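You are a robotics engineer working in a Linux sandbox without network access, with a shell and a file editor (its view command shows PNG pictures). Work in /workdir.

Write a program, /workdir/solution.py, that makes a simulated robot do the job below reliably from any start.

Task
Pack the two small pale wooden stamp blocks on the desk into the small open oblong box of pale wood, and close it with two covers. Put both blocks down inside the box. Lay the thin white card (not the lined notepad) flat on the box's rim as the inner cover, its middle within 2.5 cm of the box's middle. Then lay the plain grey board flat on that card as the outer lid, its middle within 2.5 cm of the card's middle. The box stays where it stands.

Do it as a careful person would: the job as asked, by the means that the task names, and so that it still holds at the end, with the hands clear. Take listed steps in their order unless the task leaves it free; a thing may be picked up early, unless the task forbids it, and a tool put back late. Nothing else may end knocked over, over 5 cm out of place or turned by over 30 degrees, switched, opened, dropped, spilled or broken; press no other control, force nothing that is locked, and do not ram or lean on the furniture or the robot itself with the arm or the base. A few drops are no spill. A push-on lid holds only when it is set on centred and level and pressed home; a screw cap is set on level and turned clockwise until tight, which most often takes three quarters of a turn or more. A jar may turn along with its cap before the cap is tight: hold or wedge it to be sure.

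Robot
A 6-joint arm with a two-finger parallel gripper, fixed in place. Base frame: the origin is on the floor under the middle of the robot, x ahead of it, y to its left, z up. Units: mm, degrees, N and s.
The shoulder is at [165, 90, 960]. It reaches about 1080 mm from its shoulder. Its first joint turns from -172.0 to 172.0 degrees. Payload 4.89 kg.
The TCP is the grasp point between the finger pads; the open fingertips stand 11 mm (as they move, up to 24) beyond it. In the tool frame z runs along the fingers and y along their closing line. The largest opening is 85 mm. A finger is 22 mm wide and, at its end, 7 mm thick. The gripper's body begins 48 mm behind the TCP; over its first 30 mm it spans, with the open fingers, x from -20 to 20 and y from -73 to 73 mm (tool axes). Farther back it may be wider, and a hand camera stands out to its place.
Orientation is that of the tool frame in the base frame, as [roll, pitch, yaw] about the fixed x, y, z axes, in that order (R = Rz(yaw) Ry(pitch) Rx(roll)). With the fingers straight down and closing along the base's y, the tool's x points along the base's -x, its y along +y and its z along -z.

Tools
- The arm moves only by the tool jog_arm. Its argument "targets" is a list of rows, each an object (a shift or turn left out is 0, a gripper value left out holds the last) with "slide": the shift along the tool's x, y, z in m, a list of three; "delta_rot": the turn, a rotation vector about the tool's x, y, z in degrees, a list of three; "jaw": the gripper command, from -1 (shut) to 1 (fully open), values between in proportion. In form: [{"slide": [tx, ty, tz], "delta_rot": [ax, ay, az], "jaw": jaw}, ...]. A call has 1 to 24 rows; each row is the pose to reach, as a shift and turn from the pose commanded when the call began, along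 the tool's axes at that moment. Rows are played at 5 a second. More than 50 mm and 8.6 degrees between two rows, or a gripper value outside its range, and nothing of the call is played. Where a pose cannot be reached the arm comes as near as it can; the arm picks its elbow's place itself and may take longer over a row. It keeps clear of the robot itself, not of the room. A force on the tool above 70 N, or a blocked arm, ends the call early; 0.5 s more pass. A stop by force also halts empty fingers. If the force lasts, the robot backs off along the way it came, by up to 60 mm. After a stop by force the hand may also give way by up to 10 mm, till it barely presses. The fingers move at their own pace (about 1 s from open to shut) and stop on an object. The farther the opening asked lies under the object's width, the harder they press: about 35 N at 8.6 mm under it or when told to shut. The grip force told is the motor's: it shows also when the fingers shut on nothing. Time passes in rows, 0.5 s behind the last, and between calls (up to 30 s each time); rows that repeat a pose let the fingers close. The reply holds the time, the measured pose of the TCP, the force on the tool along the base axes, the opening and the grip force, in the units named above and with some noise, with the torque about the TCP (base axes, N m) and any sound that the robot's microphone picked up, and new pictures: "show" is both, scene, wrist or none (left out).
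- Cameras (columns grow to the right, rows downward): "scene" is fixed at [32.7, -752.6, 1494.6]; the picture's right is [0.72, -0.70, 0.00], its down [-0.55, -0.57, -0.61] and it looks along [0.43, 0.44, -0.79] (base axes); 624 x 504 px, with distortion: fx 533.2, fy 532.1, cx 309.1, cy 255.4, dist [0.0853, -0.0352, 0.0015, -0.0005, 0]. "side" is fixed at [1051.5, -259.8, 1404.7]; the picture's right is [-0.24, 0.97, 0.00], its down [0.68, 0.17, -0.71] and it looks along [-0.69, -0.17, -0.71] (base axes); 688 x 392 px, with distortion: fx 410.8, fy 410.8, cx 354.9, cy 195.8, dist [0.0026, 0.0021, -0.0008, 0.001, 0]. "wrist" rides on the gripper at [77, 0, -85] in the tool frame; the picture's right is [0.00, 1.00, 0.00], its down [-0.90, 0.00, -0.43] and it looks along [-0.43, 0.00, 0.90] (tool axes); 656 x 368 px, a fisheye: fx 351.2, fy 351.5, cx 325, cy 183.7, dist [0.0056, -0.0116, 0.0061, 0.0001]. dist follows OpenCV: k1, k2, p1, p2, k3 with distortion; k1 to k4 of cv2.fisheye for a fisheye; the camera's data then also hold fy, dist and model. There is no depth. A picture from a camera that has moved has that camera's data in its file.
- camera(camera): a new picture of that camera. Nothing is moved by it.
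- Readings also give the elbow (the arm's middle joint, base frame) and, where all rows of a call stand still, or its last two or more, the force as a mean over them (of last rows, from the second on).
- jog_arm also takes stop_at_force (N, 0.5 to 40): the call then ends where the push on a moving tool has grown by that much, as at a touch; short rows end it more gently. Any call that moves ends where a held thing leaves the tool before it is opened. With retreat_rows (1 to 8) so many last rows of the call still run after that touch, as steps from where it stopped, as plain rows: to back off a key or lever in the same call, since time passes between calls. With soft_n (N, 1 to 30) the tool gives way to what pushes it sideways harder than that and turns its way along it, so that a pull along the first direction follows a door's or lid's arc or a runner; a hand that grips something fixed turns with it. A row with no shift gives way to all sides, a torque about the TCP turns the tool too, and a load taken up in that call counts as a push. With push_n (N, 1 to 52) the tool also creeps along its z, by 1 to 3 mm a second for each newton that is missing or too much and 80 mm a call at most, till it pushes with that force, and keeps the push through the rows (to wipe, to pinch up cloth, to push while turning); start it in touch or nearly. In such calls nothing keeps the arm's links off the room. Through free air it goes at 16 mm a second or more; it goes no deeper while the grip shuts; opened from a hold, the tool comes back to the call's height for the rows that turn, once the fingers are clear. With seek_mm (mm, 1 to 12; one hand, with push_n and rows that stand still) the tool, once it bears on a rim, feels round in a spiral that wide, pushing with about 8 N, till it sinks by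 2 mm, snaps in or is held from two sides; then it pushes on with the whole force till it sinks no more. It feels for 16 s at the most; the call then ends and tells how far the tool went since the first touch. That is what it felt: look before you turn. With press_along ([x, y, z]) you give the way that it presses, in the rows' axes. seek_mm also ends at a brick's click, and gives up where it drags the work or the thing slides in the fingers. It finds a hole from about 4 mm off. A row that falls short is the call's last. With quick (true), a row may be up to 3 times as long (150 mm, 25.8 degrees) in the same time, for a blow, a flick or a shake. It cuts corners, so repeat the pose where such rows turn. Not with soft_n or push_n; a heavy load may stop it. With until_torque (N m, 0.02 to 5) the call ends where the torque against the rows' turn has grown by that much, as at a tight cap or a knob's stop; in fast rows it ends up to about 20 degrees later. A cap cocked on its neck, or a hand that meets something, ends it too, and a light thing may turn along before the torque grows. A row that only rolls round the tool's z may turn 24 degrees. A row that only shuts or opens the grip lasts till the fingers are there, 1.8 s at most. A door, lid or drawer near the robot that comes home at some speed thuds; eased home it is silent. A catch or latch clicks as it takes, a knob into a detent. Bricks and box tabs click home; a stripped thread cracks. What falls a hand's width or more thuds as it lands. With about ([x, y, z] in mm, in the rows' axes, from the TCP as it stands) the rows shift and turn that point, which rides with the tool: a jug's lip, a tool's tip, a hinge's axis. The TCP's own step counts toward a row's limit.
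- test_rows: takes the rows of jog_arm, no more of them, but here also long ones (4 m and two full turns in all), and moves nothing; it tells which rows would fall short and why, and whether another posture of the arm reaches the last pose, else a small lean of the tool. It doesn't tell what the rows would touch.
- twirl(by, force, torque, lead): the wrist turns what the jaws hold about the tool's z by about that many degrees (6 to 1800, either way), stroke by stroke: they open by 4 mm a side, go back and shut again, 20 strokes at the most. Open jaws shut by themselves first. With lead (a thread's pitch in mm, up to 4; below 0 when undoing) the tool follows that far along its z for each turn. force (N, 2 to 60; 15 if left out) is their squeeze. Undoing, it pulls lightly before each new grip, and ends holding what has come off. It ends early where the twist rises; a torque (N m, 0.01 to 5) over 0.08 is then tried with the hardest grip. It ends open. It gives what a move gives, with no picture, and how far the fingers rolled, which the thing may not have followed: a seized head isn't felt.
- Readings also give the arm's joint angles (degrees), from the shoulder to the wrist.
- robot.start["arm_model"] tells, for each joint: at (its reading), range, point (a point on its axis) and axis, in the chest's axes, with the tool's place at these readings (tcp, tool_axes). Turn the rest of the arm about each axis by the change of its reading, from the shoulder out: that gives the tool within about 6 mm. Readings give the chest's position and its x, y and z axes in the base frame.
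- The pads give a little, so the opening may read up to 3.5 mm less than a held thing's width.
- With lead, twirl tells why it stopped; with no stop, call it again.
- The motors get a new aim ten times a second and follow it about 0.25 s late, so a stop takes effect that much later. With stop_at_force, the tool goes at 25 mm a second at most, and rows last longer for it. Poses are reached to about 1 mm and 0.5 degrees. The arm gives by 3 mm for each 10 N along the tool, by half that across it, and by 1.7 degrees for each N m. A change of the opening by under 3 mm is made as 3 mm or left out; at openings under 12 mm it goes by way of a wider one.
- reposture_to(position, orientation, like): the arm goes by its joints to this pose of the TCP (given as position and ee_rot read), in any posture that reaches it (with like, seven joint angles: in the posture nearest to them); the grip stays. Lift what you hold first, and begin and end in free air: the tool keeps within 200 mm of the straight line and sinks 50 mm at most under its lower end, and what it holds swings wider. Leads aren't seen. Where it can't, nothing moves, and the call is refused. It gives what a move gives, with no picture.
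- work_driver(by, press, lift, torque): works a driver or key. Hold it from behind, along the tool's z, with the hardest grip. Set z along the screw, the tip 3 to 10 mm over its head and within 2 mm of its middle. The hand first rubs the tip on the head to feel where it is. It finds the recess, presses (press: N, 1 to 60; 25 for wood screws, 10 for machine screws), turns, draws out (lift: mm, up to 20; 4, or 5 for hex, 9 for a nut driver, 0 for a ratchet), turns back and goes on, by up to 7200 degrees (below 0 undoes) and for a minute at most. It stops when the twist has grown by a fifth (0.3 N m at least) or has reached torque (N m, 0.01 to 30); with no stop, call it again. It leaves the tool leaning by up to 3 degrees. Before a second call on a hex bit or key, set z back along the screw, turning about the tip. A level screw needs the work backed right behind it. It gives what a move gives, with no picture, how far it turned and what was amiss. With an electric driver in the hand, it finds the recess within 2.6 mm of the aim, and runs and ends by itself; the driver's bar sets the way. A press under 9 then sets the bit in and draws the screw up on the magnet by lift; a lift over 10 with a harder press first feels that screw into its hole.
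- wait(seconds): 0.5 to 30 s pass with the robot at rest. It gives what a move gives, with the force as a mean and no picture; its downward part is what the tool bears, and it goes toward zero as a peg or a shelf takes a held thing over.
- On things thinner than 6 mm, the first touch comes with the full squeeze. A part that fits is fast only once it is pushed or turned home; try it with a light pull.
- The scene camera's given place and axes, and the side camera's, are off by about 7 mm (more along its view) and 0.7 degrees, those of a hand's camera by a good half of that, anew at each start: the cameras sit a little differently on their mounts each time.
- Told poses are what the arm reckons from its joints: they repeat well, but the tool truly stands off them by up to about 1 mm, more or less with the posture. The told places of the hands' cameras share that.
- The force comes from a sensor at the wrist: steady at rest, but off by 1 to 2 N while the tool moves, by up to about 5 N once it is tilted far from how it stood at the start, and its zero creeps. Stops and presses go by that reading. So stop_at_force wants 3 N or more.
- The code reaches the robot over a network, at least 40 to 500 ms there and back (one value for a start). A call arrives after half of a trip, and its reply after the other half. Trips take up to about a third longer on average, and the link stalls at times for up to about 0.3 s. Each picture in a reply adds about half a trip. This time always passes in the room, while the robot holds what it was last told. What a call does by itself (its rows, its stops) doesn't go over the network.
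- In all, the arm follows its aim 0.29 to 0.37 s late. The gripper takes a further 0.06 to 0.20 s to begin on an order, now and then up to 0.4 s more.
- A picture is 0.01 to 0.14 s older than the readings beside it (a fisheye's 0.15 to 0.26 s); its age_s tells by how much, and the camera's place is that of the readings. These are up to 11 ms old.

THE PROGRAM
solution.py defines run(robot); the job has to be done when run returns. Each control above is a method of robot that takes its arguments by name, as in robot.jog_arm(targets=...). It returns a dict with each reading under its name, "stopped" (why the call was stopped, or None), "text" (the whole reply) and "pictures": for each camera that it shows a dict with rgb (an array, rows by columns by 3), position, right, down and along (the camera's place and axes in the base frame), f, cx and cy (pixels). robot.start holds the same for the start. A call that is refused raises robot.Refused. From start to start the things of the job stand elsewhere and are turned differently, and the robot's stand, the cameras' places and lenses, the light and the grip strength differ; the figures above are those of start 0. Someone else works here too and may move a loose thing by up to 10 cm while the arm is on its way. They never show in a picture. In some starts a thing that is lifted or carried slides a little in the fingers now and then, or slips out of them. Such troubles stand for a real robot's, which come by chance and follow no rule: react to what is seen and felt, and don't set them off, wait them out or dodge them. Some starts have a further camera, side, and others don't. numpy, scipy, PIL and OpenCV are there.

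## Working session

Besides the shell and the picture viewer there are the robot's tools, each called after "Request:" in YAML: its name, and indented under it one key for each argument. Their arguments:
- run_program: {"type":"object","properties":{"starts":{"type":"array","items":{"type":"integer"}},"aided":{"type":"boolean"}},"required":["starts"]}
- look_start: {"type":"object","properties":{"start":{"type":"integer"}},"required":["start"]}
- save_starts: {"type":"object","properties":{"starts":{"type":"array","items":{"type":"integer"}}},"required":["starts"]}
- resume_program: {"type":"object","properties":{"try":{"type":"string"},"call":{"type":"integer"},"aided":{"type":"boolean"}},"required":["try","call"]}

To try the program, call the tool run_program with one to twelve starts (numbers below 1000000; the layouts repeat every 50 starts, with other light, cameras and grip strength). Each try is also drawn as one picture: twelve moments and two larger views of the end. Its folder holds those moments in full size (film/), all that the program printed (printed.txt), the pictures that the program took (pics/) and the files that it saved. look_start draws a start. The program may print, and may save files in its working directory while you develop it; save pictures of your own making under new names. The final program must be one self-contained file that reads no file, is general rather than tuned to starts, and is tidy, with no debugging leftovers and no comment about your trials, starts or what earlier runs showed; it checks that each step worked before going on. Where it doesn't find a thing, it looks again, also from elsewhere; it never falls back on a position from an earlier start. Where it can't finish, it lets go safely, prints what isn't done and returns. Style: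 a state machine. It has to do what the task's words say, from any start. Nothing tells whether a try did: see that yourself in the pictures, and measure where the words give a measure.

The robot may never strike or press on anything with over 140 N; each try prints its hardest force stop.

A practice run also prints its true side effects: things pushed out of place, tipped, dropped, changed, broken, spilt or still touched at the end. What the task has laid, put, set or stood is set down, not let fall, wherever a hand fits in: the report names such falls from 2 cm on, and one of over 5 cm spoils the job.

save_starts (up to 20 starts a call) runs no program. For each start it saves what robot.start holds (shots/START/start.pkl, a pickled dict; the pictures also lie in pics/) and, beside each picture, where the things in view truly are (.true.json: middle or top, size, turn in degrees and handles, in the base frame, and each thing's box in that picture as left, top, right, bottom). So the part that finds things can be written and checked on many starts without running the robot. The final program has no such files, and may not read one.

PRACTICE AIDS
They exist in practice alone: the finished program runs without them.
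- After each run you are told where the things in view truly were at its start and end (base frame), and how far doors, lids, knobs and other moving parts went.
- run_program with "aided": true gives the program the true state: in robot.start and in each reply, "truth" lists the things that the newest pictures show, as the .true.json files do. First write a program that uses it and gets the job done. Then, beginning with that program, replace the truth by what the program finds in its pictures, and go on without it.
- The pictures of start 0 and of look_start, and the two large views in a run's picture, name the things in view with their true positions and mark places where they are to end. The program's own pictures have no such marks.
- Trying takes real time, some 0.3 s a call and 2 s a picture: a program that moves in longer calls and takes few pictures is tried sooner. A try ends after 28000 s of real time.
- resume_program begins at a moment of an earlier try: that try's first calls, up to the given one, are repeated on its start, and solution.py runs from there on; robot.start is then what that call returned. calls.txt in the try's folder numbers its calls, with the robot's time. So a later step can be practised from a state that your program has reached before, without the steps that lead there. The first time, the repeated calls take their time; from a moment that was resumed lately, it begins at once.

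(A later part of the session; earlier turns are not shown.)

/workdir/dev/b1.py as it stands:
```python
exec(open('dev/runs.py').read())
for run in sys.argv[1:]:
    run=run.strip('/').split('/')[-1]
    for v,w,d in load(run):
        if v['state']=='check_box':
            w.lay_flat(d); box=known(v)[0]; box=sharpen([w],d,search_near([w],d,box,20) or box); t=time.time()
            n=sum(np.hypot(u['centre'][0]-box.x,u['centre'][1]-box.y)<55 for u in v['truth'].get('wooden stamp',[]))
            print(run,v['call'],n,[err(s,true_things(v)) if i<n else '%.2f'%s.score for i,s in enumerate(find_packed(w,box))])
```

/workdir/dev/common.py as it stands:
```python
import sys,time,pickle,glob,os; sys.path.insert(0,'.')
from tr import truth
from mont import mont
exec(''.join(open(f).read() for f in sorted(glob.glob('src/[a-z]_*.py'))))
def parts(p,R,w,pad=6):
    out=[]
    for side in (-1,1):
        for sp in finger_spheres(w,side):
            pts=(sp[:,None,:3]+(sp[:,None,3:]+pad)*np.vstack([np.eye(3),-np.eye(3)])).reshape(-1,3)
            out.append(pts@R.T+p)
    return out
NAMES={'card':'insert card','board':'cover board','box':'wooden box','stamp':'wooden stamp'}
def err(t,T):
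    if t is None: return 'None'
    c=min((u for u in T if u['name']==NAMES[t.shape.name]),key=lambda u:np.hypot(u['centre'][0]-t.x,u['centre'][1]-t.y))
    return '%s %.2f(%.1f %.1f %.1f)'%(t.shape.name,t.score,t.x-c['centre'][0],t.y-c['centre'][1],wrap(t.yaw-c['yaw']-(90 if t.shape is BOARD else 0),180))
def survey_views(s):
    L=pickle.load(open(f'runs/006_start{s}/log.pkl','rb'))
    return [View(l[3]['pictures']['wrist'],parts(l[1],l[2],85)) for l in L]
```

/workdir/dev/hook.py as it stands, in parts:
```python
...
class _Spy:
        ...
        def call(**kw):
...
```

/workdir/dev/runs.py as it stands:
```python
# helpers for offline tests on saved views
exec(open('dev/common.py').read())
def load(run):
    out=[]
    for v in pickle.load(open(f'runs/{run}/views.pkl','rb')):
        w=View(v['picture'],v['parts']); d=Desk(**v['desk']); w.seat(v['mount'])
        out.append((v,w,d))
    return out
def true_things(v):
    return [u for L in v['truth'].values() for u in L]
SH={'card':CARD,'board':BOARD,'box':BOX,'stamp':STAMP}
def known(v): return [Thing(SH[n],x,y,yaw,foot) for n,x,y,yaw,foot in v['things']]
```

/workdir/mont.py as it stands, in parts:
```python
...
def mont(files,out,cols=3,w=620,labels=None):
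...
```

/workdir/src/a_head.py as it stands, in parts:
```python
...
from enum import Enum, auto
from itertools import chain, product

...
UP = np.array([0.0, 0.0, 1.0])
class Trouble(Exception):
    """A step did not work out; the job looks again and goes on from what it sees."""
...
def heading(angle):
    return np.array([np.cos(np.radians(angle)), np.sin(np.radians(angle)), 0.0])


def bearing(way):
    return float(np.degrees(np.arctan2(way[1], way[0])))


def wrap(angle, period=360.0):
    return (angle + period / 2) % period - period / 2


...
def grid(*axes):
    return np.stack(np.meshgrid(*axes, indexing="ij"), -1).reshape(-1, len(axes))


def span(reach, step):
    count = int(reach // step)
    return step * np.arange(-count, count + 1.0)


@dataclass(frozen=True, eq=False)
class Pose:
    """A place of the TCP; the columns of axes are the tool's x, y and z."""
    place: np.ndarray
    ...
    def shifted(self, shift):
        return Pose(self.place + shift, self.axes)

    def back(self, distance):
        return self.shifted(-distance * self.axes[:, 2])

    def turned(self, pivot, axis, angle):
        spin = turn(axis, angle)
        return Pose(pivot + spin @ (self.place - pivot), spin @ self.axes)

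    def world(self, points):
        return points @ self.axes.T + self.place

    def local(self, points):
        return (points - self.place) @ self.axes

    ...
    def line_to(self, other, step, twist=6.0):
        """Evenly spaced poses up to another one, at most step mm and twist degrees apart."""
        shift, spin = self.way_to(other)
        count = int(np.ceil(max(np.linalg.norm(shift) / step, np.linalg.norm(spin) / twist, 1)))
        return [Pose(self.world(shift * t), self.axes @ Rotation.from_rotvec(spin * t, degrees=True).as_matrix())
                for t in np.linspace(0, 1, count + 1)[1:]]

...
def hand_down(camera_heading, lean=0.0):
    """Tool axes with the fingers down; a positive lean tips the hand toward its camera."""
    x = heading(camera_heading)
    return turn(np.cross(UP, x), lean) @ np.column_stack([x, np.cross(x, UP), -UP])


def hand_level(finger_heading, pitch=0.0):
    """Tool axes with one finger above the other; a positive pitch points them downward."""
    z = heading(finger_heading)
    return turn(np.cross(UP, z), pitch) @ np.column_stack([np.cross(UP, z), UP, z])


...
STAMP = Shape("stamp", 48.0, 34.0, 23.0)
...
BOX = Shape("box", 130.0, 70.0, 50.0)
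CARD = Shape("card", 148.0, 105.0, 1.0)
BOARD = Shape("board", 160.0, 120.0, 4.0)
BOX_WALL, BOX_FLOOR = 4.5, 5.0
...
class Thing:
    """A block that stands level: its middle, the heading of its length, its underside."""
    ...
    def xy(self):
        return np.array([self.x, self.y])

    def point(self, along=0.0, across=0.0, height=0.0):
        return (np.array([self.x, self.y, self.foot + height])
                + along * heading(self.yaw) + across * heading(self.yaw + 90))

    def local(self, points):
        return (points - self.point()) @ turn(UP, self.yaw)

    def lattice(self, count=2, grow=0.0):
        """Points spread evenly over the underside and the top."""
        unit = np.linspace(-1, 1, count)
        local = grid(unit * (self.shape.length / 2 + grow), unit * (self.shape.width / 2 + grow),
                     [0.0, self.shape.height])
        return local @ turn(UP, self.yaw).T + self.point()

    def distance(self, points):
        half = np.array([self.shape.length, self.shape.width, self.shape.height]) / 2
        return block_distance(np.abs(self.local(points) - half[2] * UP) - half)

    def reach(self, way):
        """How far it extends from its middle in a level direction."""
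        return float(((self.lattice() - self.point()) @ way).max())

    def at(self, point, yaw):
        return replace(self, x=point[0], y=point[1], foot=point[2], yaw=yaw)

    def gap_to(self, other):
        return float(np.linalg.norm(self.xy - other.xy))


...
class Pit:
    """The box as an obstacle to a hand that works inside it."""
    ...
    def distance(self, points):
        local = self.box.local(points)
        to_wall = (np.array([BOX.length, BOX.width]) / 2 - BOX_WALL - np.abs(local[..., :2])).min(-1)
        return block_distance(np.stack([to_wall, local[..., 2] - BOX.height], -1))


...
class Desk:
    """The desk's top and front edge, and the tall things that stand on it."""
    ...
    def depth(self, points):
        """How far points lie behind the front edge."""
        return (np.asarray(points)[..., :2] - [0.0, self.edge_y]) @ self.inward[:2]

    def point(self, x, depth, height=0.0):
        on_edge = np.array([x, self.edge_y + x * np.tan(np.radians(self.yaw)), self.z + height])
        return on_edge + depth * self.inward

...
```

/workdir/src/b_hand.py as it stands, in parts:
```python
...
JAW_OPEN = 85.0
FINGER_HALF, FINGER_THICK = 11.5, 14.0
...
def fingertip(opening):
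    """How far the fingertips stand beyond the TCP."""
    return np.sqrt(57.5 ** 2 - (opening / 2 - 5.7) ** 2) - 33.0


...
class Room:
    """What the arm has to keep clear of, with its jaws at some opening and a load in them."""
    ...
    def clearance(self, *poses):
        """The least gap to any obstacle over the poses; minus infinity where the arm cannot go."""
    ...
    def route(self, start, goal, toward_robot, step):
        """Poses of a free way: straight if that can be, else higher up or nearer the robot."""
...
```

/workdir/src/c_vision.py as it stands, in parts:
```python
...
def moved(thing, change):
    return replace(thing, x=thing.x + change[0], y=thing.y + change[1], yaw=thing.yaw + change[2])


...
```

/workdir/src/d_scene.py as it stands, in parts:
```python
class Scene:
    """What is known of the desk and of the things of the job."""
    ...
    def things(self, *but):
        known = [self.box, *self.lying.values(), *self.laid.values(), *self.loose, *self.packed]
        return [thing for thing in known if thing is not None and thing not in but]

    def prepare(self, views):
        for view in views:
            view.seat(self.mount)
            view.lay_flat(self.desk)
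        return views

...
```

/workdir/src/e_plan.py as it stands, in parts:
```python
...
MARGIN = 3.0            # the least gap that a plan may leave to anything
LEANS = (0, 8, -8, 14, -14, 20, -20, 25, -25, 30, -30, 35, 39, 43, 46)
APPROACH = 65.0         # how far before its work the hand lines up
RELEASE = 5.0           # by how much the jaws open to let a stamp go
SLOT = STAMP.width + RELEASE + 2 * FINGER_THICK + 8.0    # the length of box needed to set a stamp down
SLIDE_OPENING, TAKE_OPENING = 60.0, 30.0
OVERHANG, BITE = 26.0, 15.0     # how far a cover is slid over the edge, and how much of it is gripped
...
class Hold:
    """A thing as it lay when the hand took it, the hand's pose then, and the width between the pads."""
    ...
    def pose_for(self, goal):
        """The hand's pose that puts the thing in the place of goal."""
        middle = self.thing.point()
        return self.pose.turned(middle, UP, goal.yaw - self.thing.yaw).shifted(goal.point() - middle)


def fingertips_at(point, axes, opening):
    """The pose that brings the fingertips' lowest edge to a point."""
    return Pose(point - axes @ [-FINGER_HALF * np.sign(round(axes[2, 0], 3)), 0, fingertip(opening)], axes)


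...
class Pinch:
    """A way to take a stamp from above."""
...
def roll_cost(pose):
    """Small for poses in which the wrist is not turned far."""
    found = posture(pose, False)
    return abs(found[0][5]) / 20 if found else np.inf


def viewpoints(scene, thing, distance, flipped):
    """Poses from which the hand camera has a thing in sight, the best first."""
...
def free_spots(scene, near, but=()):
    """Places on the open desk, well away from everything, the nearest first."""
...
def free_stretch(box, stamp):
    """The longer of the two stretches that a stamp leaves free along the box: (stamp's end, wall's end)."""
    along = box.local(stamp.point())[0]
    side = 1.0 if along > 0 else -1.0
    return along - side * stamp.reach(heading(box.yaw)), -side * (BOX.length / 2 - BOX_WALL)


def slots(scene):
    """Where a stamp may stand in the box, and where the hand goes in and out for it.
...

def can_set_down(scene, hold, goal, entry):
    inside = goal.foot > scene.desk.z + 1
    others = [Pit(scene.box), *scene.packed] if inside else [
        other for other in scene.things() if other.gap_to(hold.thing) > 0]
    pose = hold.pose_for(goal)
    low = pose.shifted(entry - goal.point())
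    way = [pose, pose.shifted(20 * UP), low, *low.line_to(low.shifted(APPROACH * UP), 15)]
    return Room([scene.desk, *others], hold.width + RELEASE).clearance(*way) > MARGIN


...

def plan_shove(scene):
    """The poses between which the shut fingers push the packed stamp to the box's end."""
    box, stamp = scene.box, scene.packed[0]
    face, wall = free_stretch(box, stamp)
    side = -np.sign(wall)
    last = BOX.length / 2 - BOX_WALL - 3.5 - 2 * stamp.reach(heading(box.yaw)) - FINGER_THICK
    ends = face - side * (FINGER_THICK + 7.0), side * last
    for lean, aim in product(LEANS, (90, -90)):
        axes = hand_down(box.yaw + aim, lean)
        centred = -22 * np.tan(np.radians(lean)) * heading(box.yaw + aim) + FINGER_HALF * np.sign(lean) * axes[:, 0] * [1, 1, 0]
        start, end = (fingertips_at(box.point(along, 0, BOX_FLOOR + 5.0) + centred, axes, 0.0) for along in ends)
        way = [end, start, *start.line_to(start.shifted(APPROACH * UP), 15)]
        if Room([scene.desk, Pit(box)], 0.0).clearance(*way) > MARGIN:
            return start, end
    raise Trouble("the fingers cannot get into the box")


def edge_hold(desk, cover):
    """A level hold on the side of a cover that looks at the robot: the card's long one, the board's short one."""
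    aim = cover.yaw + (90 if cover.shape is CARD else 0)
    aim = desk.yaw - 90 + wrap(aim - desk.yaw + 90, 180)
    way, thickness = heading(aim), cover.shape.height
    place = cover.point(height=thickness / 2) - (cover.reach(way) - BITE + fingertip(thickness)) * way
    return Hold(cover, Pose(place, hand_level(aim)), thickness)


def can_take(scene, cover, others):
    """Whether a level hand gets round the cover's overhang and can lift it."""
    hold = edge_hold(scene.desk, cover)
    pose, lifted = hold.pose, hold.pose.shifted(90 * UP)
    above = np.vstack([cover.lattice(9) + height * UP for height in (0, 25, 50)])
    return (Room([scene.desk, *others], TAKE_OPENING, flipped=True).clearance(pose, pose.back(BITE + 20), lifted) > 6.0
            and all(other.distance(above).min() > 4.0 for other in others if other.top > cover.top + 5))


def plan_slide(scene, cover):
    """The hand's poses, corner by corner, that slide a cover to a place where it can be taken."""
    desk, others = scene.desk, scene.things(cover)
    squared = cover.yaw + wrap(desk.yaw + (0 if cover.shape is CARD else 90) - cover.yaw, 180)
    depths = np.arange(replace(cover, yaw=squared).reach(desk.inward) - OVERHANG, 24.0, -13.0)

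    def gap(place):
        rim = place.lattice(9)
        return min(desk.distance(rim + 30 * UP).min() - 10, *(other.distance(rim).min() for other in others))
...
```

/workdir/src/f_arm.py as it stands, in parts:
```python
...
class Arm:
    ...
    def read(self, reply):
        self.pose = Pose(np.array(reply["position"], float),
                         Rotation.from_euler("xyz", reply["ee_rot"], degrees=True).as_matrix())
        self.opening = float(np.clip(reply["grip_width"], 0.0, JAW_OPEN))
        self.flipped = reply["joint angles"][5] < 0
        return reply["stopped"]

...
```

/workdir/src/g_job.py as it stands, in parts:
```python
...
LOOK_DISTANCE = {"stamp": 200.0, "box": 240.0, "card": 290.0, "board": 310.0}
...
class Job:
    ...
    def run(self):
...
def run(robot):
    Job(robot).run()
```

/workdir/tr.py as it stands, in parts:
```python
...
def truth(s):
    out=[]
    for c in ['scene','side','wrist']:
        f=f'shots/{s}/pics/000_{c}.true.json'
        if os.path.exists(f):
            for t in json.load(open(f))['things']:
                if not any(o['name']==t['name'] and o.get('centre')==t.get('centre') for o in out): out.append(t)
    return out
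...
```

```bash
cd /workdir && awk '/== check_cover/{c++} c>=1' runs/008_start5/log.txt | grep -v '^   #.*jog n[0-9]*  t' | head -48 | cut -c1-170; python3 dev/b1.py runs/008_* | awk '{print $1,$3,$4,$5,$6,$7,$8,$9,$10,$11}' | uniq -w 14 | cut -c5-
```

```text
== check_cover call 90 t 227.3
   #92 rep n0  t235 p[518.9, -333.2, 999.8] F[-0.7, -1.1, -0.5] w14.8 q[-49, 11, 98, 109, 89, 40] 
   #94 camera
  recognise card card@(697,-533,785,y5) s0.89 e(0.9 -2.1 0.3)
== slide_cover call 94 t 238.7
   #96 camera
  recognise board board@(131,-596,735,y90) s0.99 e(0.9 -1.0 0.0)
   plan_slide ([[156.0, -596.0, 758.0], [400.0, -518.0, 758.0]], array([ 0.,  0., -1.]), 90)
   #99 jog n14 {'stop_at_force': 4.0} t252 p[156.8, -595.3, 758.1] F[-1.1, -1.7, 0.9] w60.4 q[-93, 35, 106, 141, 90, -4] stopped in row 12: the force on the tool changed 
   #100 jog n24 {'push_n': 6.0} t257 p[267.9, -560.0, 757.6] F[-4.0, -2.5, 4.5] w61.2 q[-82, 34, 107, 142, 90, 7] 
      truth cover board ([233.0, -560.0, 737.0], 0.0, 0)
   #101 jog n24 {'push_n': 6.0} t263 p[400.2, -519.0, 758.1] F[-2.9, -2.2, 4.9] w61.2 q[-69, 36, 103, 140, 89, 20] 
      truth cover board ([365.0, -521.0, 737.0], -44.0, 0)
      truth cover board ([366.0, -521.0, 737.0], -44.0, 0)
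== slide_cover call 102 t 264.5
   #104 camera
  recognise board board@(367,-521,735,y46) s0.86 e(0.7 -0.5 -0.4)
   plan_slide ([[367.0, -521.0, 758.0], [367.0, -519.0, 758.0]], array([ 0.,  0., -1.]), 90)
   #107 jog n14 {'stop_at_force': 4.0} t275 p[366.4, -521.9, 758.5] F[-0.7, -1.2, 1.5] w60.4 q[-72, 35, 106, 141, 90, 17] stopped in row 11: the force on the tool changed
   #108 jog n19 {'push_n': 6.0} t280 p[367.7, -518.7, 758.2] F[-0.8, -1.1, 6.0] w60.9 q[-72, 35, 106, 141, 90, -27] 
      truth cover board ([366.0, -520.0, 737.0], -44.0, 0)
== slide_cover call 109 t 281.2
   #111 camera
  recognise board board@(367,-521,735,y46) s0.89 e(0.7 -0.8 -0.1)
   plan_slide ([[367.0, -521.0, 758.0], [367.0, -519.0, 758.0]], array([ 0.,  0., -1.]), 90)
   #114 jog n13 {'stop_at_force': 4.0} t292 p[366.8, -520.6, 758.2] F[-0.6, -0.9, -0.1] w60.4 q[-72, 35, 106, 141, 89, 17] stopped in row 11: the force on the tool change
   #115 jog n19 {'push_n': 6.0} t296 p[366.9, -519.1, 758.3] F[-0.9, -0.4, 5.9] w60.9 q[-72, 35, 106, 141, 90, -27] 
      truth cover board ([365.0, -520.0, 737.0], -44.0, 0)
== slide_cover call 116 t 298.2
   #118 camera
  recognise board board@(366,-520,735,y46) s0.90 e(1.4 -0.1 0.1)
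   plan_slide ([[366.0, -520.0, 758.0], [367.0, -519.0, 758.0]], array([ 0.,  0., -1.]), 90)
   #121 jog n13 {'stop_at_force': 4.0} t309 p[366.5, -520.3, 758.3] F[-0.8, -2.1, 0.6] w60.4 q[-72, 35, 106, 141, 89, 17] stopped in row 10: the force on the tool changed
   #122 jog n19 {'push_n': 6.0} t313 p[367.2, -519.2, 758.3] F[0.0, -2.6, 6.6] w60.9 q[-72, 35, 106, 141, 90, -26] 
      truth cover board ([362.0, -513.0, 737.0], -42.0, 0)
== slide_cover call 123 t 314.9
   #125 camera
  recognise board board@(363,-513,735,y48) s0.88 e(0.6 -0.4 -0.3)
   plan_slide ([[363.0, -513.0, 758.0], [375.0, -519.0, 758.0]], array([ 0.,  0., -1.]), 90)
   #128 jog n14 {'stop_at_force': 4.0} t326 p[363.4, -513.7, 758.5] F[-1.3, -0.9, 0.3] w60.4 q[-72, 34, 107, 142, 90, 17] stopped in row 12: the force on the tool changed
   #129 jog n19 {'push_n': 6.0} t330 p[374.6, -518.2, 758.2] F[-1.1, -0.6, 4.5] w60.9 q[-71, 35, 106, 141, 89, -24] 
      truth cover board ([366.0, -520.0, 737.0], -40.0, 0)
== slide_cover call 130 t 331.8
   #132 camera
  recognise board board@(368,-520,735,y50) s0.83 e(1.5 -0.1 0.2)
   plan_slide ([[368.0, -520.0, 758.0], [368.0, -519.0, 758.0]], array([ 0.,  0., -1.]), 90)
   #135 jog n13 {'stop_at_force': 4.0} t342 p[367.8, -520.8, 758.2] F[-0.8, -1.2, 0.4] w60.4 q[-72, 35, 106, 141, 89, 17] stopped in row 11: the force on the tool changed
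   #136 jog n18 {'push_n': 6.0} t347 p[367.3, -518.3, 758.3] F[0.7, -1.8, 5.2] w60.9 q[-72, 35, 106, 141, 90, -22] 
start1 0 ['0.27', '0.24']      
start1 1 ['stamp 1.00(0.8 -2.0 0.1)', '0.39']   
start1 2 ['stamp 1.00(1.0 -1.1 1.1)', 'stamp 1.00(0.5 -0.9 0.1)']
start2 0 ['0.27', '0.18']      
start2 1 ['stamp 1.00(-1.6 3.2 -0.1)', '0.22']   
start3 0 ['0.22', '0.14']      
start3 1 ['stamp 1.00(0.3 -0.0 0.1)', '0.26']   
start3 2 ['stamp 1.00(0.4 -1.3 0.1)', 'stamp 0.97(0.6 1.6 1.1)']
start4 0 ['0.22', '0.09']      
start4 1 ['stamp 0.90(0.0 3.1 -0.1)', '0.17']   
start5 0 ['0.23', '0.19']      
start5 1 ['stamp 1.00(-0.0 -2.3 -5.0)', '0.24']   
start5 2 ['stamp 1.00(0.6 -1.7 -3.9)', 'stamp 1.00(-1.2 -0.8 0.1)']
start6 0 ['0.14', '0.10']      
start6 1 ['stamp 1.00(-0.6 2.6 -0.1)', '0.21']   
start7 0 ['0.22', '0.11']      
start7 1 ['stamp 1.00(-0.9 2.1 0.1)', '0.25']   
start8 0 ['0.23', '0.09']      
start8 1 ['stamp 0.97(-1.9 4.0 0.1)', '0.21']   
```

```bash
cd /workdir && cat > dev/show.py <<'E'
# show.py run call... -> v/a.png
import pickle,cv2,numpy as np,sys
sys.path.insert(0,'.'); from mont import mont
ims=[];lab=[]
for a in sys.argv[1:]:
    if 'start' in a: run=a; V=pickle.load(open(f'runs/{run}/views.pkl','rb')); continue
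    for v in V:
        if v['call']==int(a): ims.append(np.ascontiguousarray(np.asarray(v['picture']['rgb'])[...,::-1])); lab.append(run[4:]+' #'+a+' '+v['state'])
mont(ims,'v/a.png',2,520,lab)
E
python3 dev/show.py 008_start5 96 104; grep -A3 -E 'push_n' runs/008_start{1,3,5}/log.txt -h | grep -E "push_n|truth" | cut -c1-110 | head -50; grep -h plan_slide runs/008_start{1,3,5}/log.txt | head -6
```

```text
   #72 jog n20 {'push_n': 6.0} t191 p[404.7, -389.3, 754.9] F[-0.6, -2.6, 6.6] w60.4 q[-63, 28, 121, 150, 90, 
      truth insert card ([404.0, -392.0, 735.0], 0.0, 0)
      truth insert card ([404.0, -391.0, 735.0], 0.0, 0)
   #97 jog n24 {'push_n': 6.0} t263 p[333.9, -420.5, 758.0] F[-3.4, -0.6, 4.5] w60.4 q[-72, 26, 123, 150, 90, 
      truth cover board ([333.0, -420.0, 737.0], 0.0, 0)
   #98 jog n8 {'push_n': 6.0} t266 p[375.9, -415.0, 758.6] F[-1.1, -0.2, 7.5] w58.4 q[-67, 28, 120, 148, 90, 2
      truth cover board ([374.0, -414.0, 737.0], 0.0, 0)
   #107 jog n10 {'push_n': 6.0} t265 p[502.4, -439.9, 754.9] F[-0.8, -1.8, 3.9] w60.5 q[-57, 37, 102, 140, 89,
      truth insert card ([503.0, -440.0, 735.0], 0.0, 0)
      truth insert card ([503.0, -439.0, 735.0], 0.0, 0)
   #132 jog n24 {'push_n': 6.0} t335 p[367.0, -468.9, 757.7] F[-3.9, 0.0, 7.2] w61.2 q[-70, 31, 114, 145, 90, 
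      truth cover board ([366.0, -469.0, 737.0], 0.0, 0)
   #133 jog n2 {'push_n': 6.0} t336 p[375.8, -466.4, 757.9] F[-2.5, -0.8, 6.7] w60.7 q[-69, 31, 113, 145, 90, 
      truth cover board ([374.0, -466.0, 737.0], 0.0, 0)
      truth cover board ([375.0, -466.0, 737.0], 0.0, 0)
   #75 jog n9 {'push_n': 6.0} t189 p[452.0, -492.6, 754.8] F[-1.1, -3.4, 6.5] w60.4 q[-63, 37, 101, 139, 89, 2
      truth insert card ([450.0, -493.0, 735.0], 0.0, 0)
   #100 jog n24 {'push_n': 6.0} t257 p[267.9, -560.0, 757.6] F[-4.0, -2.5, 4.5] w61.2 q[-82, 34, 107, 142, 90,
      truth cover board ([233.0, -560.0, 737.0], 0.0, 0)
   #101 jog n24 {'push_n': 6.0} t263 p[400.2, -519.0, 758.1] F[-2.9, -2.2, 4.9] w61.2 q[-69, 36, 103, 140, 89,
      truth cover board ([365.0, -521.0, 737.0], -44.0, 0)
      truth cover board ([366.0, -521.0, 737.0], -44.0, 0)
   #108 jog n19 {'push_n': 6.0} t280 p[367.7, -518.7, 758.2] F[-0.8, -1.1, 6.0] w60.9 q[-72, 35, 106, 141, 90,
      truth cover board ([366.0, -520.0, 737.0], -44.0, 0)
   #115 jog n19 {'push_n': 6.0} t296 p[366.9, -519.1, 758.3] F[-0.9, -0.4, 5.9] w60.9 q[-72, 35, 106, 141, 90,
      truth cover board ([365.0, -520.0, 737.0], -44.0, 0)
   #122 jog n19 {'push_n': 6.0} t313 p[367.2, -519.2, 758.3] F[0.0, -2.6, 6.6] w60.9 q[-72, 35, 106, 141, 90, 
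      truth cover board ([362.0, -513.0, 737.0], -42.0, 0)
   #129 jog n19 {'push_n': 6.0} t330 p[374.6, -518.2, 758.2] F[-1.1, -0.6, 4.5] w60.9 q[-71, 35, 106, 141, 89,
      truth cover board ([366.0, -520.0, 737.0], -40.0, 0)
   #136 jog n18 {'push_n': 6.0} t347 p[367.3, -518.3, 758.3] F[0.7, -1.8, 5.2] w60.9 q[-72, 35, 106, 141, 90, 
      truth cover board ([366.0, -519.0, 737.0], -40.0, 0)
   #143 jog n18 {'push_n': 6.0} t363 p[367.4, -519.0, 758.1] F[-1.5, 0.3, 7.2] w61.2 q[-72, 35, 106, 141, 90, 
      truth cover board ([366.0, -518.0, 737.0], -39.0, 0)
   #150 jog n18 {'push_n': 6.0} t380 p[367.8, -519.3, 758.3] F[-0.9, -0.4, 5.3] w60.9 q[-72, 35, 106, 141, 90,
      truth cover board ([366.0, -519.0, 737.0], -39.0, 0)
   #157 jog n18 {'push_n': 6.0} t396 p[367.6, -519.2, 758.2] F[-0.3, -1.4, 7.4] w60.9 q[-72, 35, 106, 141, 90,
      truth cover board ([366.0, -518.0, 737.0], -39.0, 0)
   #164 jog n18 {'push_n': 6.0} t413 p[367.0, -519.0, 758.0] F[-0.6, -1.9, 5.4] w60.9 q[-72, 35, 106, 141, 90,
      truth cover board ([365.0, -517.0, 737.0], -39.0, 0)
   plan_slide ([[404.0, -481.0, 755.0], [404.0, -388.0, 755.0]], array([ 0.,  0., -1.]), 90)
   plan_slide ([[219.0, -433.0, 758.0], [375.0, -415.0, 758.0]], array([ 0.,  0., -1.]), 90)
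   plan_slide ([[502.0, -469.0, 755.0], [502.0, -439.0, 755.0]], array([ 0.,  0., -1.]), 90)
   plan_slide ([[255.0, -498.0, 758.0], [375.0, -466.0, 758.0]], array([ 0.,  0., -1.]), 90)
   plan_slide ([[452.0, -516.0, 755.0], [452.0, -491.0, 755.0]], array([ 0.,  0., -1.]), 90)
   plan_slide ([[156.0, -596.0, 758.0], [400.0, -518.0, 758.0]], array([ 0.,  0., -1.]), 90)
```

View /workdir/v/a.png

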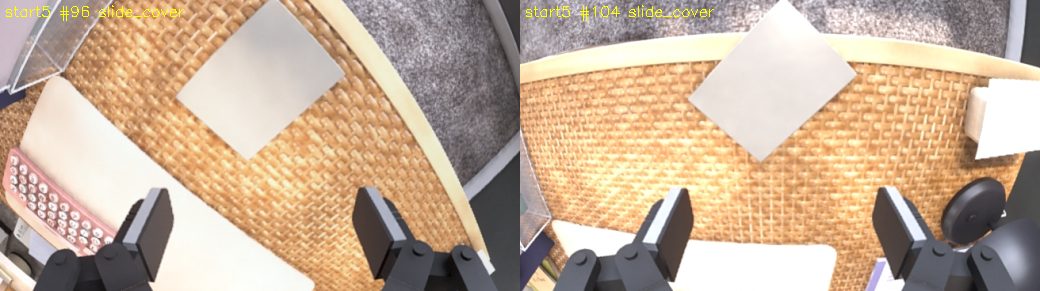

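```bash
cd /workdir && cat dev/pl.py && cat > dev/t1.py <<'E'
exec(open('dev/runs.py').read())
for run in ['008_start2','008_start4','008_start6','008_start7','008_start8']:
    v,w,d=[x for x in load(run) if x[0]['state']=='check_box'][-1]
    K=known(v); box=K[0]; st=K[-1]
    face, wall = free_stretch(box, st); side=-np.sign(wall)
    last = BOX.length / 2 - BOX_WALL - 3.5 - 2 * st.reach(heading(box.yaw)) - FINGER_THICK
    ends = face - side * (FINGER_THICK + 7.0), side * last
    print(run,box.xy.round(),d.shade.round(),ends)
    for lean, aim in product((0,8,-8,14,-14,20,-20,25,-25,30,-30), (90, -90)):
        axes = hand_down(box.yaw + aim, lean)
        centred = -22 * np.tan(np.radians(lean)) * heading(box.yaw + aim) + FINGER_HALF * np.sign(lean) * axes[:, 0] * [1, 1, 0]
        start, end = (fingertips_at(box.point(along, 0, BOX_FLOOR + 5.0) + centred, axes, 0.0) for along in ends)
        way = [end, start, *start.line_to(start.shifted(APPROACH * UP), 15)]
        a,b=Room([d],0.0).clearance(*way),Room([Pit(box)],0.0).clearance(*way)
        if a>-3: print('  ',lean,aim,round(a,1),round(b,1),round(Room([Pit(box)],0.0).clearance(end),1),end='|')
    print()
E
python3 dev/t1.py
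```

```text
exec(open('dev/common.py').read())
def scene_of(s):
    T=truth(s); dk=[t for t in T if t['name']=='cane desk top'][0]['top']; S=Scene()
    S.desk=Desk(edge_y=dk[1]+333,sorter_x=dk[0]-108,shade=np.array([dk[0]+586,dk[1]+101.]),foot=np.array([dk[0]+661,dk[1]+78.]))
    g=lambda sh:[Thing(sh,t['centre'][0],t['centre'][1],t['yaw']+(90 if sh is BOARD else 0),735.) for t in T if t['name']==NAMES[sh.name]]
    S.box=g(BOX)[0]; S.lying={CARD:g(CARD)[0],BOARD:g(BOARD)[0]}; S.loose=g(STAMP); return S
def sim(S):
    out=[]
    for t in S.things():
        n=len(viewpoints(S,t,LOOK_DISTANCE[t.shape.name],False))
        if n<3: out.append(f'FEWVIEWS {t.shape.name} {n}')
    for k in range(5):
        if not S.loose: break
        if S.packed and abs(np.subtract(*free_stretch(S.box,S.packed[0])))<SLOT:
            a,b=plan_shove(S); st=S.packed[0]; side=np.sign(S.box.local(st.point())[0]); S.packed=[st.at(S.box.point(40*side,0,8),st.yaw)]; out.append('shove%d'%np.degrees(np.arccos(-a.axes[2,2]+-1e-9)))
        P,g,en=plan_stamp(S,S.loose[0]); out+=['ENTRY']*bool(np.linalg.norm(en-g.point())>1); q,l,o=P.quarter,P.lean,P.play*100+P.shift; S.loose.pop(0)
        (S.packed if g.foot>736 else S.loose).insert(0,g); out.append('%s(q%d l%d o%d)'%('in' if g.foot>736 else 'ASIDE',q,l,o))
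    for sh in (CARD,BOARD):
        c=S.lying[sh]
        if not can_take(S,c,S.things(c)):
            w=plan_slide(S,c); c=c.at(w[-1].world(w[0].local(c.point())),c.yaw); S.lying[sh]=c
            out.append('slide%d l%d x%d d%d'%(len(w),np.degrees(np.arccos(-w[0].axes[2,2]-1e-9))+.1,c.x,S.desk.depth(c.xy)))
            assert can_take(S,c,S.things(c))
        vp=viewpoints(S,c,300,True); h=edge_hold(S.desk,c)
        hub=Pose(S.desk.point(520,-130,265),hand_level(-65)); R=Room([S.desk,*S.things()],85,None,True)
        if not vp or not R.route(hub,vp[0],-S.desk.inward,42) or not R.route(vp[0],h.pose.back(35),-S.desk.inward,42): out.append('NOROUTE %d'%len(vp))
        del S.lying[sh]; p,o,g=plan_lay(S,h)
        if not Room([S.desk,*S.things()],h.width,h.load(),True).route(h.pose.shifted(85*UP),p.shifted(30*UP),-S.desk.inward,25): out.append('NOCARRY')
        S.laid[sh]=g; out.append('lay h%d p%d o%d'%(bearing(p.axes[:,2]),np.degrees(np.arcsin(-p.axes[2,2]))+.1,o))
    return out
if __name__=='__main__':
  for s in eval(sys.argv[1]):
    t0=time.time()
    try: o=sim(scene_of(s))
    except Trouble as e: o=['FAIL',e]
    print(s,*o,'%.0fs'%(time.time()-t0),flush=True)
008_start2 [ 729. -527.] [ 734. -644.] (np.float64(30.627035863705242), np.float64(-8.72591388366886))
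   20 90 6.1 2.3 7.9|   25 90 10.0 0.9 6.1|   30 90 10.0 -0.6 4.3|
008_start4 [ 722. -527.] [ 685. -645.] (np.float64(29.883597651311266), np.float64(-8.915961920662326))
   14 90 -2.5 3.7 9.9|   20 90 7.5 2.6 7.9|   25 90 10.0 1.3 6.1|   30 90 10.0 -0.2 4.3|
008_start6 [ 842. -527.] [ 737. -644.] (np.float64(31.106633345545028), np.float64(-8.844307168708205))
   25 90 10.0 0.7 6.1|   -25 -90 10.0 0.7 6.1|   30 90 10.0 -0.9 4.3|   -30 -90 10.0 -0.9 4.3|
008_start7 [ 668. -576.] [ 689. -694.] (np.float64(-32.25166268445005), np.float64(8.90282717499926))
   14 90 -1.0 3.0 9.9|   20 90 8.9 1.7 7.9|   25 90 10.0 0.3 6.1|   30 90 10.0 -1.4 4.3|
008_start8 [ 668. -528.] [ 635. -644.] (np.float64(30.93045232732179), np.float64(-8.933187037656175))
   20 90 5.8 2.1 7.9|   25 90 10.0 0.8 6.1|   30 90 10.0 -0.8 4.3|
```

```bash
cd /workdir
python3 - <<'E'
def sub(f,a,b):
    s=open(f).read(); assert s.count(a)==1,(f,a,s.count(a)); open(f,'w').write(s.replace(a,b))
def between(f,a,b,new):
    s=open(f).read(); i=s.index(a); j=s.index(b,i) if b else len(s); open(f,'w').write(s[:i]+new+s[j:])
sub('src/a_head.py','''    def at(self, point, yaw):
        return replace(self, x=point[0], y=point[1], foot=point[2], yaw=yaw)
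''','''    def radius(self, way):
        """How far its outline lies from its middle in a level direction."""
        return 0.5 / np.abs(self.local(self.point() + way)[:2] / [self.shape.length, self.shape.width]).max()

    def at(self, point, yaw=None):
        return replace(self, x=point[0], y=point[1], foot=point[2], yaw=self.yaw if yaw is None else yaw)
''')
P='src/e_plan.py'
between(P,'SLIDE_OPENING, TAKE','\n\n@dataclass','''TAKE_OPENING = 30.0
OVERHANG, BITE = 26.0, 15.0     # how far a cover is slid over the edge, and how much of it is gripped
LONGEST_SLIDE = 150.0           # a cover is looked at again after that far
''')
between(P,'def can_set_down','def plan_shove','''def plan_set_down(scene, hold, places):
    """(goal, entry) for the held stamp at the first of the places that the hand gets to, or None."""
    for spot, entry in places:
        others = [Pit(scene.box), *scene.packed] if spot[2] > scene.desk.z + 1 else scene.things(*scene.loose) + [
            other for other in scene.loose if other.gap_to(hold.thing) > 0]
        room = Room([scene.desk, *others], hold.width + RELEASE)
        across = [hold.thing.at(spot, scene.box.yaw + side) for side in (90, -90)]
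        for goal in sorted(across, key=lambda place: roll_cost(hold.pose_for(place))):
            pose, low = hold.pose_for(goal), hold.pose_for(goal.at(entry))
            if room.clearance(pose, pose.shifted(20 * UP), low, *low.line_to(low.shifted(APPROACH * UP), 15)) > MARGIN:
                return goal, entry
    return None


def plan_stamp(scene, stamp, failed):
    """(pinch, places) for a stamp: the slots in the box if one pinch serves at both ends, else free spots.

    A pinch whose fingers come down where those of a failed hold did is the last choice.
    """
    pinches = []
    for quarter, (skew, play), lean, shift in product(range(4), ((0, 16), (0, 10), (16, 17), (-16, 17)), LEANS, (0, 14)):
        pinch = Pinch(quarter, skew, lean, shift, play)
        hold = pinch.hold(stamp)
        way = [hold.pose, *hold.pose.line_to(hold.pose.back(APPROACH), 15)]
        if Room([scene.desk, *scene.things(stamp)], hold.width + play).clearance(*way) > MARGIN:
            failures = sum(old.thing.gap_to(stamp) < 10 and old.width == hold.width for old in failed)
            pinches.append((failures // 2, abs(lean) + roll_cost(hold.pose) + 2 * shift + 3 * abs(skew) - play, pinch))
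    aside = [(spot, spot) for spot in free_spots(scene, stamp.xy, [stamp])]
    choices = [(failures, places is aside, cost, pinch, places) for failures, cost, pinch in pinches
               for places in ([aside] if pinch.quarter % 2 or pinch.skew else [slots(scene), aside])]
    for *_, pinch, places in sorted(choices, key=lambda choice: choice[:3]):
        if plan_set_down(scene, pinch.hold(stamp), places):
            return pinch, places
    raise Trouble("the hand cannot get at a stamp")


''')
between(P,'    ends = face - side','    raise Trouble("the fingers cannot get into','''    for lean, aim, (height, gap) in product(LEANS, (90, -90), ((8.0, 7.0), (13.0, 5.0))):
        axes = hand_down(box.yaw + aim, lean)
        centred = (FINGER_HALF * np.sign(lean) * axes[0:2, 0] @ heading(box.yaw + aim)[:2]
                   - 20 * np.tan(np.radians(lean))) * heading(box.yaw + aim)
        start, end = (fingertips_at(box.point(along, 0, BOX_FLOOR + height) + centred, axes, 0.0)
                      for along in (face - side * (FINGER_THICK + gap), side * last))
        way = [end, start, *start.line_to(start.shifted(APPROACH * UP), 15)]
        if Room([scene.desk, Pit(box)], 0.0).clearance(*way) > MARGIN:
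            return start, end
''')
between(P,'def edge_hold','def can_take','''def edge_hold(desk, cover):
    """A level hold on a cover from the robot's side, square to its edge if that is near enough."""
    askew = wrap(cover.yaw - desk.yaw, 90)
    aim = desk.yaw - 90 + (askew if abs(askew) < 15 else 0)
    way, thickness = heading(aim), cover.shape.height
    place = cover.point(height=thickness / 2) - (cover.radius(way) - BITE + fingertip(thickness)) * way
    return Hold(cover, Pose(place, hand_level(aim)), thickness)


''')
between(P,'def plan_slide',None,'''def plan_press(scene, cover, shift):
    """A hold by which two fingertips, well inside the cover's outline, slide it by shift; or None."""
    desk, half = scene.desk, np.array([cover.shape.length, cover.shape.width]) / 2
    for lean, opening, aside, aim in product(LEANS, (60.0, 30.0), (0.0, 25.0), (90, 0, 180, 270)):
        press = cover.point(height=cover.shape.height) + aside * heading(desk.yaw)
        pose = fingertips_at(press, hand_down(desk.yaw + aim, lean), opening)
        tips = pose.world(grid([-FINGER_HALF, FINGER_HALF], [-opening / 2 - 7, opening / 2 + 7], [fingertip(opening)]))
        if (np.abs(cover.local(tips)[:, :2]) < half - 15).all() and desk.depth(tips + shift).min() > 5:
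            way = [pose.shifted(height * UP + part * shift) for height in (10, APPROACH) for part in np.linspace(0, 1, 6)]
            if Room([desk, *scene.things(cover)], opening).clearance(*way) > 8.0:
                return Hold(cover, pose, opening)
    return None


def plan_slide(scene, cover):
    """(hold, shift) for the next straight stretch on a cover's way to a place where it can be taken."""
    desk, others = scene.desk, scene.things(cover)

    def gap(spot):
        rim = cover.at(spot).lattice(9)
        return min(desk.distance(rim + 30 * UP).min() - 10, *(other.distance(rim).min() for other in others))

    def serves(spot):
        return gap(spot) > 12 and all(can_take(scene, cover.at(spot + 2 * desk.inward + error * heading(desk.yaw)), others)
                                      for error in (-12, 12))

    def effort(way):
        return np.linalg.norm(np.diff(way, axis=0), axis=1).sum() + 30 * len(way) - 3 * desk.depth(way[-1])

    depths = np.arange(cover.radius(desk.inward) - OVERHANG, 24.0, -6.5)
    stations = filter(serves, (desk.point(x, depth) for x, depth in product((cover.x, *range(360, 800, 15)), depths)))
    corners = [[]] + [[desk.point(x, depth)] for x, depth in grid(np.arange(200, 700, 40), np.arange(90, 230, 30))]
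    ways = sorted(([cover.point(), *corner, station] for station in stations for corner in corners), key=effort)
    least = min(gap(cover.point()) - 1.5, 8.0)
    for way in ways[:600]:
        if all(gap(spot) > least for one, two in zip(way, way[1:])
               for spot in np.linspace(one, two, int(np.linalg.norm(two - one) / 12) + 2)):
            shift = way[1] - way[0]
            shift /= np.ceil(np.linalg.norm(shift) / LONGEST_SLIDE + 1e-6)
            hold = plan_press(scene, cover, shift)
            if hold:
                return hold, shift
    raise Trouble(f"there is no way to slide the {cover.shape.name} to the edge")


def pose_over_box(scene, hold, goal, pitch):
    """(pose, opening) that holds a cover just over its goal, tipped by pitch about its support's far edge; or None.

    At that opening the lower finger is free of the cover once it lies flat.
    """
    support, level = scene.support(goal.shape), hold.pose_for(goal).shifted(1.5 * UP)
    way = level.axes[:, 2]
    far_edge = support.point(height=support.shape.height + 1.5) + support.reach(way) * way
    pose = level.turned(far_edge, np.cross(UP, way), pitch)
    raised = ((far_edge - goal.point()) @ way + goal.radius(way)) * np.sin(np.radians(pitch))
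    opening = min(hold.width + 14 + 2 * raised, JAW_OPEN)
    obstacles = [scene.desk, *scene.things(hold.thing)]
    if (Room(obstacles, hold.width, flipped=True).clearance(pose, pose.shifted(30 * UP)) > MARGIN
            and Room([scene.desk], hold.width, hold.load(), True).clearance(pose) > MARGIN
            and Room(obstacles, opening, flipped=True).clearance(pose, pose.shifted(-40 * way)) > MARGIN):
        return pose, opening
    return None


def plan_lay(scene, hold):
    """(pose, opening, goal) to lay the held cover as square, level and central as the hand can.

    The card lies along the box and the board across it, a little toward the hand:
    that leaves the lower finger room beside what bears them.
    """
    cover, support = hold.thing, scene.support(hold.thing.shape)
    aim = bearing(hold.pose.axes[:, 2])
    spin = wrap(support.yaw + (90 if cover.shape is BOARD else 0) - cover.yaw, 180)
    for askew, pitch, short in sorted(product(span(88, 4), range(0, 28, 3), (5, 9, 13)),
                                      key=lambda choice: abs(choice[0]) + choice[1] + 3 * choice[2]):
        middle = support.point(height=support.shape.height) - short * heading(aim + spin + askew)
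        goal = cover.at(middle, cover.yaw + spin + askew)
        found = pose_over_box(scene, hold, goal, pitch)
        if found:
            return *found, goal
    raise Trouble(f"the hand cannot bring the {cover.shape.name} over the box")


def plan_retake(scene, cover):
    """(hold, pose, opening) to take a cover off the box again."""
    hold = edge_hold(scene.desk, cover)
    for pitch in range(0, 16, 3):
        found = pose_over_box(scene, hold, cover, pitch)
        if found:
            return hold, *found
    raise Trouble(f"the {cover.shape.name} lies off the middle, where the hand cannot take it")
''')
sub('src/a_head.py','from itertools import chain, product','from itertools import product')
sub('src/d_scene.py','''    def prepare(self''','''    def support(self, shape):
        return self.laid[CARD] if shape is BOARD else self.box

    def prepare(self''')
E
cat > dev/pl.py <<'E'
exec(open('dev/common.py').read())
def scene_of(s):
    T=truth(s); dk=[t for t in T if t['name']=='cane desk top'][0]['top']; S=Scene()
    S.desk=Desk(edge_y=dk[1]+334,sorter_x=dk[0]-108,shade=np.array([dk[0]+586,dk[1]+101.+DS]),foot=np.array([dk[0]+661,dk[1]+78.]))
    g=lambda sh:[Thing(sh,t['centre'][0],t['centre'][1],t['yaw']+(90 if sh is BOARD else 0),735.) for t in T if t['name']==NAMES[sh.name]]
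    S.box=g(BOX)[0]; S.lying={CARD:g(CARD)[0],BOARD:g(BOARD)[0]}; S.loose=g(STAMP); return S
DS=0
def sim(S,out):
    for t in S.things():
        n=len(viewpoints(S,t,LOOK_DISTANCE[t.shape.name],False))
        if n<3: out.append(f'FEWVIEWS {t.shape.name} {n}')
    for k in range(5):
        if not S.loose: break
        if S.packed and abs(np.subtract(*free_stretch(S.box,S.packed[0])))<SLOT:
            st=S.packed[0]; side=np.sign(S.box.local(st.point())[0]); S.packed=[st.at(S.box.point(5*side,0,5),st.yaw+4)]
            a,b=plan_shove(S); S.packed=[st.at(S.box.point(38*side,0,5),st.yaw+2)]; out.append('sh%d'%np.degrees(np.arccos(-a.axes[2,2]+-1e-9)))
        P,pl=plan_stamp(S,S.loose[0],[]); g,en=plan_set_down(S,P.hold(S.loose[0]),pl); out+=['ENTRY']*bool(np.linalg.norm(en-g.point())>1); S.loose.pop(0)
        (S.packed if g.foot>736 else S.loose).insert(0,g); out.append('%s%d'%('in' if g.foot>736 else 'ASIDE',P.lean))
    for sh in (CARD,BOARD):
        c=S.lying[sh]
        for k in range(8):
            if can_take(S,c,S.things(c)): break
            h,w=plan_slide(S,c); c=c.at(c.point()+w); S.lying[sh]=c
            out.append('sl%d/%d/%d'%(np.degrees(np.arccos(-h.pose.axes[2,2]-1e-9))+.1,h.width,bearing(h.pose.axes[:,0])))
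        else: out.append('NOTAKE')
        vp=viewpoints(S,c,300,True); h=edge_hold(S.desk,c)
        hub=Pose(S.desk.point(520,-130,265),hand_level(-65)); R=Room([S.desk,*S.things()],85,None,True)
        if not vp or not R.route(hub,vp[0],-S.desk.inward,42) or not R.route(vp[0],h.pose.back(35),-S.desk.inward,42): out.append('NOROUTE %d'%len(vp))
        del S.lying[sh]; p,o,g=plan_lay(S,h)
        if not Room([S.desk,*S.things()],h.width,h.load(),True).route(h.pose.shifted(85*UP),p.shifted(30*UP),-S.desk.inward,25): out.append('NOCARRY')
        out.append('lay%d/%d/%d'%(wrap(g.yaw-S.box.yaw,90),np.degrees(np.arcsin(-p.axes[2,2]))+.1,g.gap_to(S.support(sh))+.1)); S.laid[sh]=g
        try: S.laid[sh]=m=moved(g,[-20,0,0]); plan_retake(S,m)
        except Trouble: out.append('nort')
        S.laid[sh]=g
if __name__=='__main__':
  for s in eval(sys.argv[1]):
    t0=time.time(); o=[]
    try: sim(scene_of(s),o)
    except Trouble as e: o+=['FAIL',e]
    print(s,*o,'%.0fs'%(time.time()-t0),flush=True)
E
(python3 dev/pl.py 'range(0,20)' > v/p0.txt & python3 dev/pl.py 'range(20,40)' > v/p1.txt; wait); cat v/p0.txt v/p1.txt
```

```text
0 in0 sh0 in0 sl0/60/90 lay4/0/5 sl0/60/90 lay4/0/5 4s
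1 in0 sh0 in0 sl0/60/90 lay4/0/5 sl0/60/90 sl0/60/90 lay4/0/5 4s
2 in20 sh20 ASIDE0 ASIDE0 ASIDE0 ASIDE0 sl0/60/90 lay0/6/5 sl0/60/90 lay0/0/5 9s
3 ASIDE35 in8 sh8 in8 sl0/60/90 lay0/0/5 sl0/60/90 lay0/0/5 5s
4 in20 sh20 in14 sl0/60/90 lay0/3/5 sl20/60/90 sl0/60/90 lay0/0/5 4s
5 in0 sh0 in0 sl0/60/90 lay0/0/5 sl0/60/0 sl0/60/90 lay0/0/5 4s
6 in-14 sh25 ASIDE0 ASIDE0 ASIDE0 ASIDE0 sl0/60/90 lay0/3/5 sl14/60/90 sl0/60/90 lay0/0/5 9s
7 in20 sh20 ASIDE0 ASIDE0 ASIDE0 ASIDE0 sl0/60/90 lay0/3/5 sl0/60/0 sl0/60/90 lay0/0/5 9s
8 ASIDE14 in20 sh20 in14 sl0/60/90 lay0/6/5 sl0/60/90 lay0/0/5 5s
9 ENTRY in-14 sh8 in-14 sl0/60/90 lay0/9/5 sl14/60/90 sl0/60/90 lay0/6/5 5s
10 in0 sh0 in0 sl0/60/90 lay0/0/5 sl0/60/90 sl0/60/90 lay0/0/5 4s
11 in20 sh14 in8 sl0/60/90 lay0/3/5 sl0/60/0 sl0/60/90 lay0/0/5 4s
12 in14 sh8 in8 sl0/60/90 lay0/0/5 sl0/60/90 lay0/0/5 4s
13 ASIDE25 in0 sh8 in-8 sl0/60/0 sl0/60/90 lay0/0/5 sl0/60/90 lay0/0/5 5s
14 in8 sh8 in8 sl0/60/90 lay0/0/5 sl14/60/0 sl0/60/90 lay4/0/5 4s
15 ASIDE39 in14 sh14 in0 sl0/60/90 lay0/3/5 sl0/60/90 sl0/60/90 lay0/0/5 5s
16 in14 sh14 in14 sl0/60/90 lay0/0/5 sl0/60/90 sl0/60/90 lay0/0/5 4s
17 in14 sh14 in14 sl0/60/90 lay0/0/5 sl0/60/0 sl0/60/90 lay0/0/5 4s
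18 in20 sh8 in0 sl0/60/90 lay0/3/5 sl0/60/90 lay0/0/5 3s
19 in8 sh8 in0 sl0/60/90 lay0/0/5 sl0/60/90 lay4/0/5 3s
20 ASIDE25 in14 sh14 in14 sl0/60/90 lay0/0/5 sl14/60/0 sl0/60/90 sl0/60/90 lay0/0/5 6s
21 ENTRY in14 sh14 in-14 sl0/60/90 lay0/9/5 sl8/60/90 sl0/60/90 sl0/60/90 lay0/6/5 5s
22 ASIDE14 ASIDE0 ASIDE0 ASIDE0 ASIDE0 FAIL there is no way to slide the card to the edge 10s
23 in14 sh14 in14 sl0/60/90 sl0/60/90 lay0/0/5 sl0/60/90 lay0/0/5 4s
24 in14 sh14 in8 sl0/60/90 lay0/0/5 sl0/60/90 lay4/0/5 3s
25 ASIDE8 in20 sh20 in14 sl0/60/90 lay0/3/5 sl8/60/90 sl0/60/90 sl0/60/90 lay0/0/5 6s
26 in8 sh8 in8 sl0/60/90 lay0/0/5 sl30/60/0 sl0/60/0 lay0/0/5 5s
27 ASIDE20 in0 sh8 in0 sl0/60/90 lay0/6/5 sl0/60/90 sl0/60/90 lay0/0/5 5s
28 in8 sh8 in0 sl0/60/90 lay0/0/5 sl14/60/0 sl0/60/90 lay0/0/5 4s
29 in-8 sh14 ASIDE30 in-8 sl0/60/90 lay0/0/5 sl14/60/0 sl0/60/90 lay0/0/5 5s
30 in0 sh0 in0 sl0/60/90 sl0/60/90 lay4/0/5 sl8/60/0 sl0/60/90 lay4/0/5 4s
31 ASIDE43 in8 sh8 in0 sl0/60/90 lay0/0/5 sl8/60/0 sl0/60/90 lay4/0/5 5s
32 in14 sh0 in0 sl0/60/90 lay0/0/5 sl14/60/0 sl0/60/90 lay0/0/5 4s
33 in8 sh8 in8 sl0/60/90 lay0/0/5 sl0/60/90 lay0/0/5 4s
34 in0 sh8 in-8 sl14/60/180 sl0/60/90 lay4/0/5 sl20/60/90 sl0/60/90 lay8/0/5 5s
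35 in0 sh0 in0 sl0/60/90 lay0/0/5 sl14/60/0 sl0/60/90 lay0/0/5 4s
36 ASIDE39 in0 sh0 in0 sl0/60/90 lay0/0/5 sl14/60/90 sl0/60/90 sl0/60/90 lay0/0/5 6s
37 ASIDE0 in8 sh14 ASIDE46 in-14 sl0/60/90 lay0/6/5 sl0/60/90 lay0/0/5 6s
38 in8 sh8 ASIDE35 in8 sl0/60/90 lay0/0/5 sl0/60/90 sl0/60/90 lay0/0/5 5s
39 in8 sh8 in8 sl0/60/90 sl0/60/90 NOROUTE 13 lay0/0/5 sl0/60/90 sl0/60/90 lay0/0/5 4s
```

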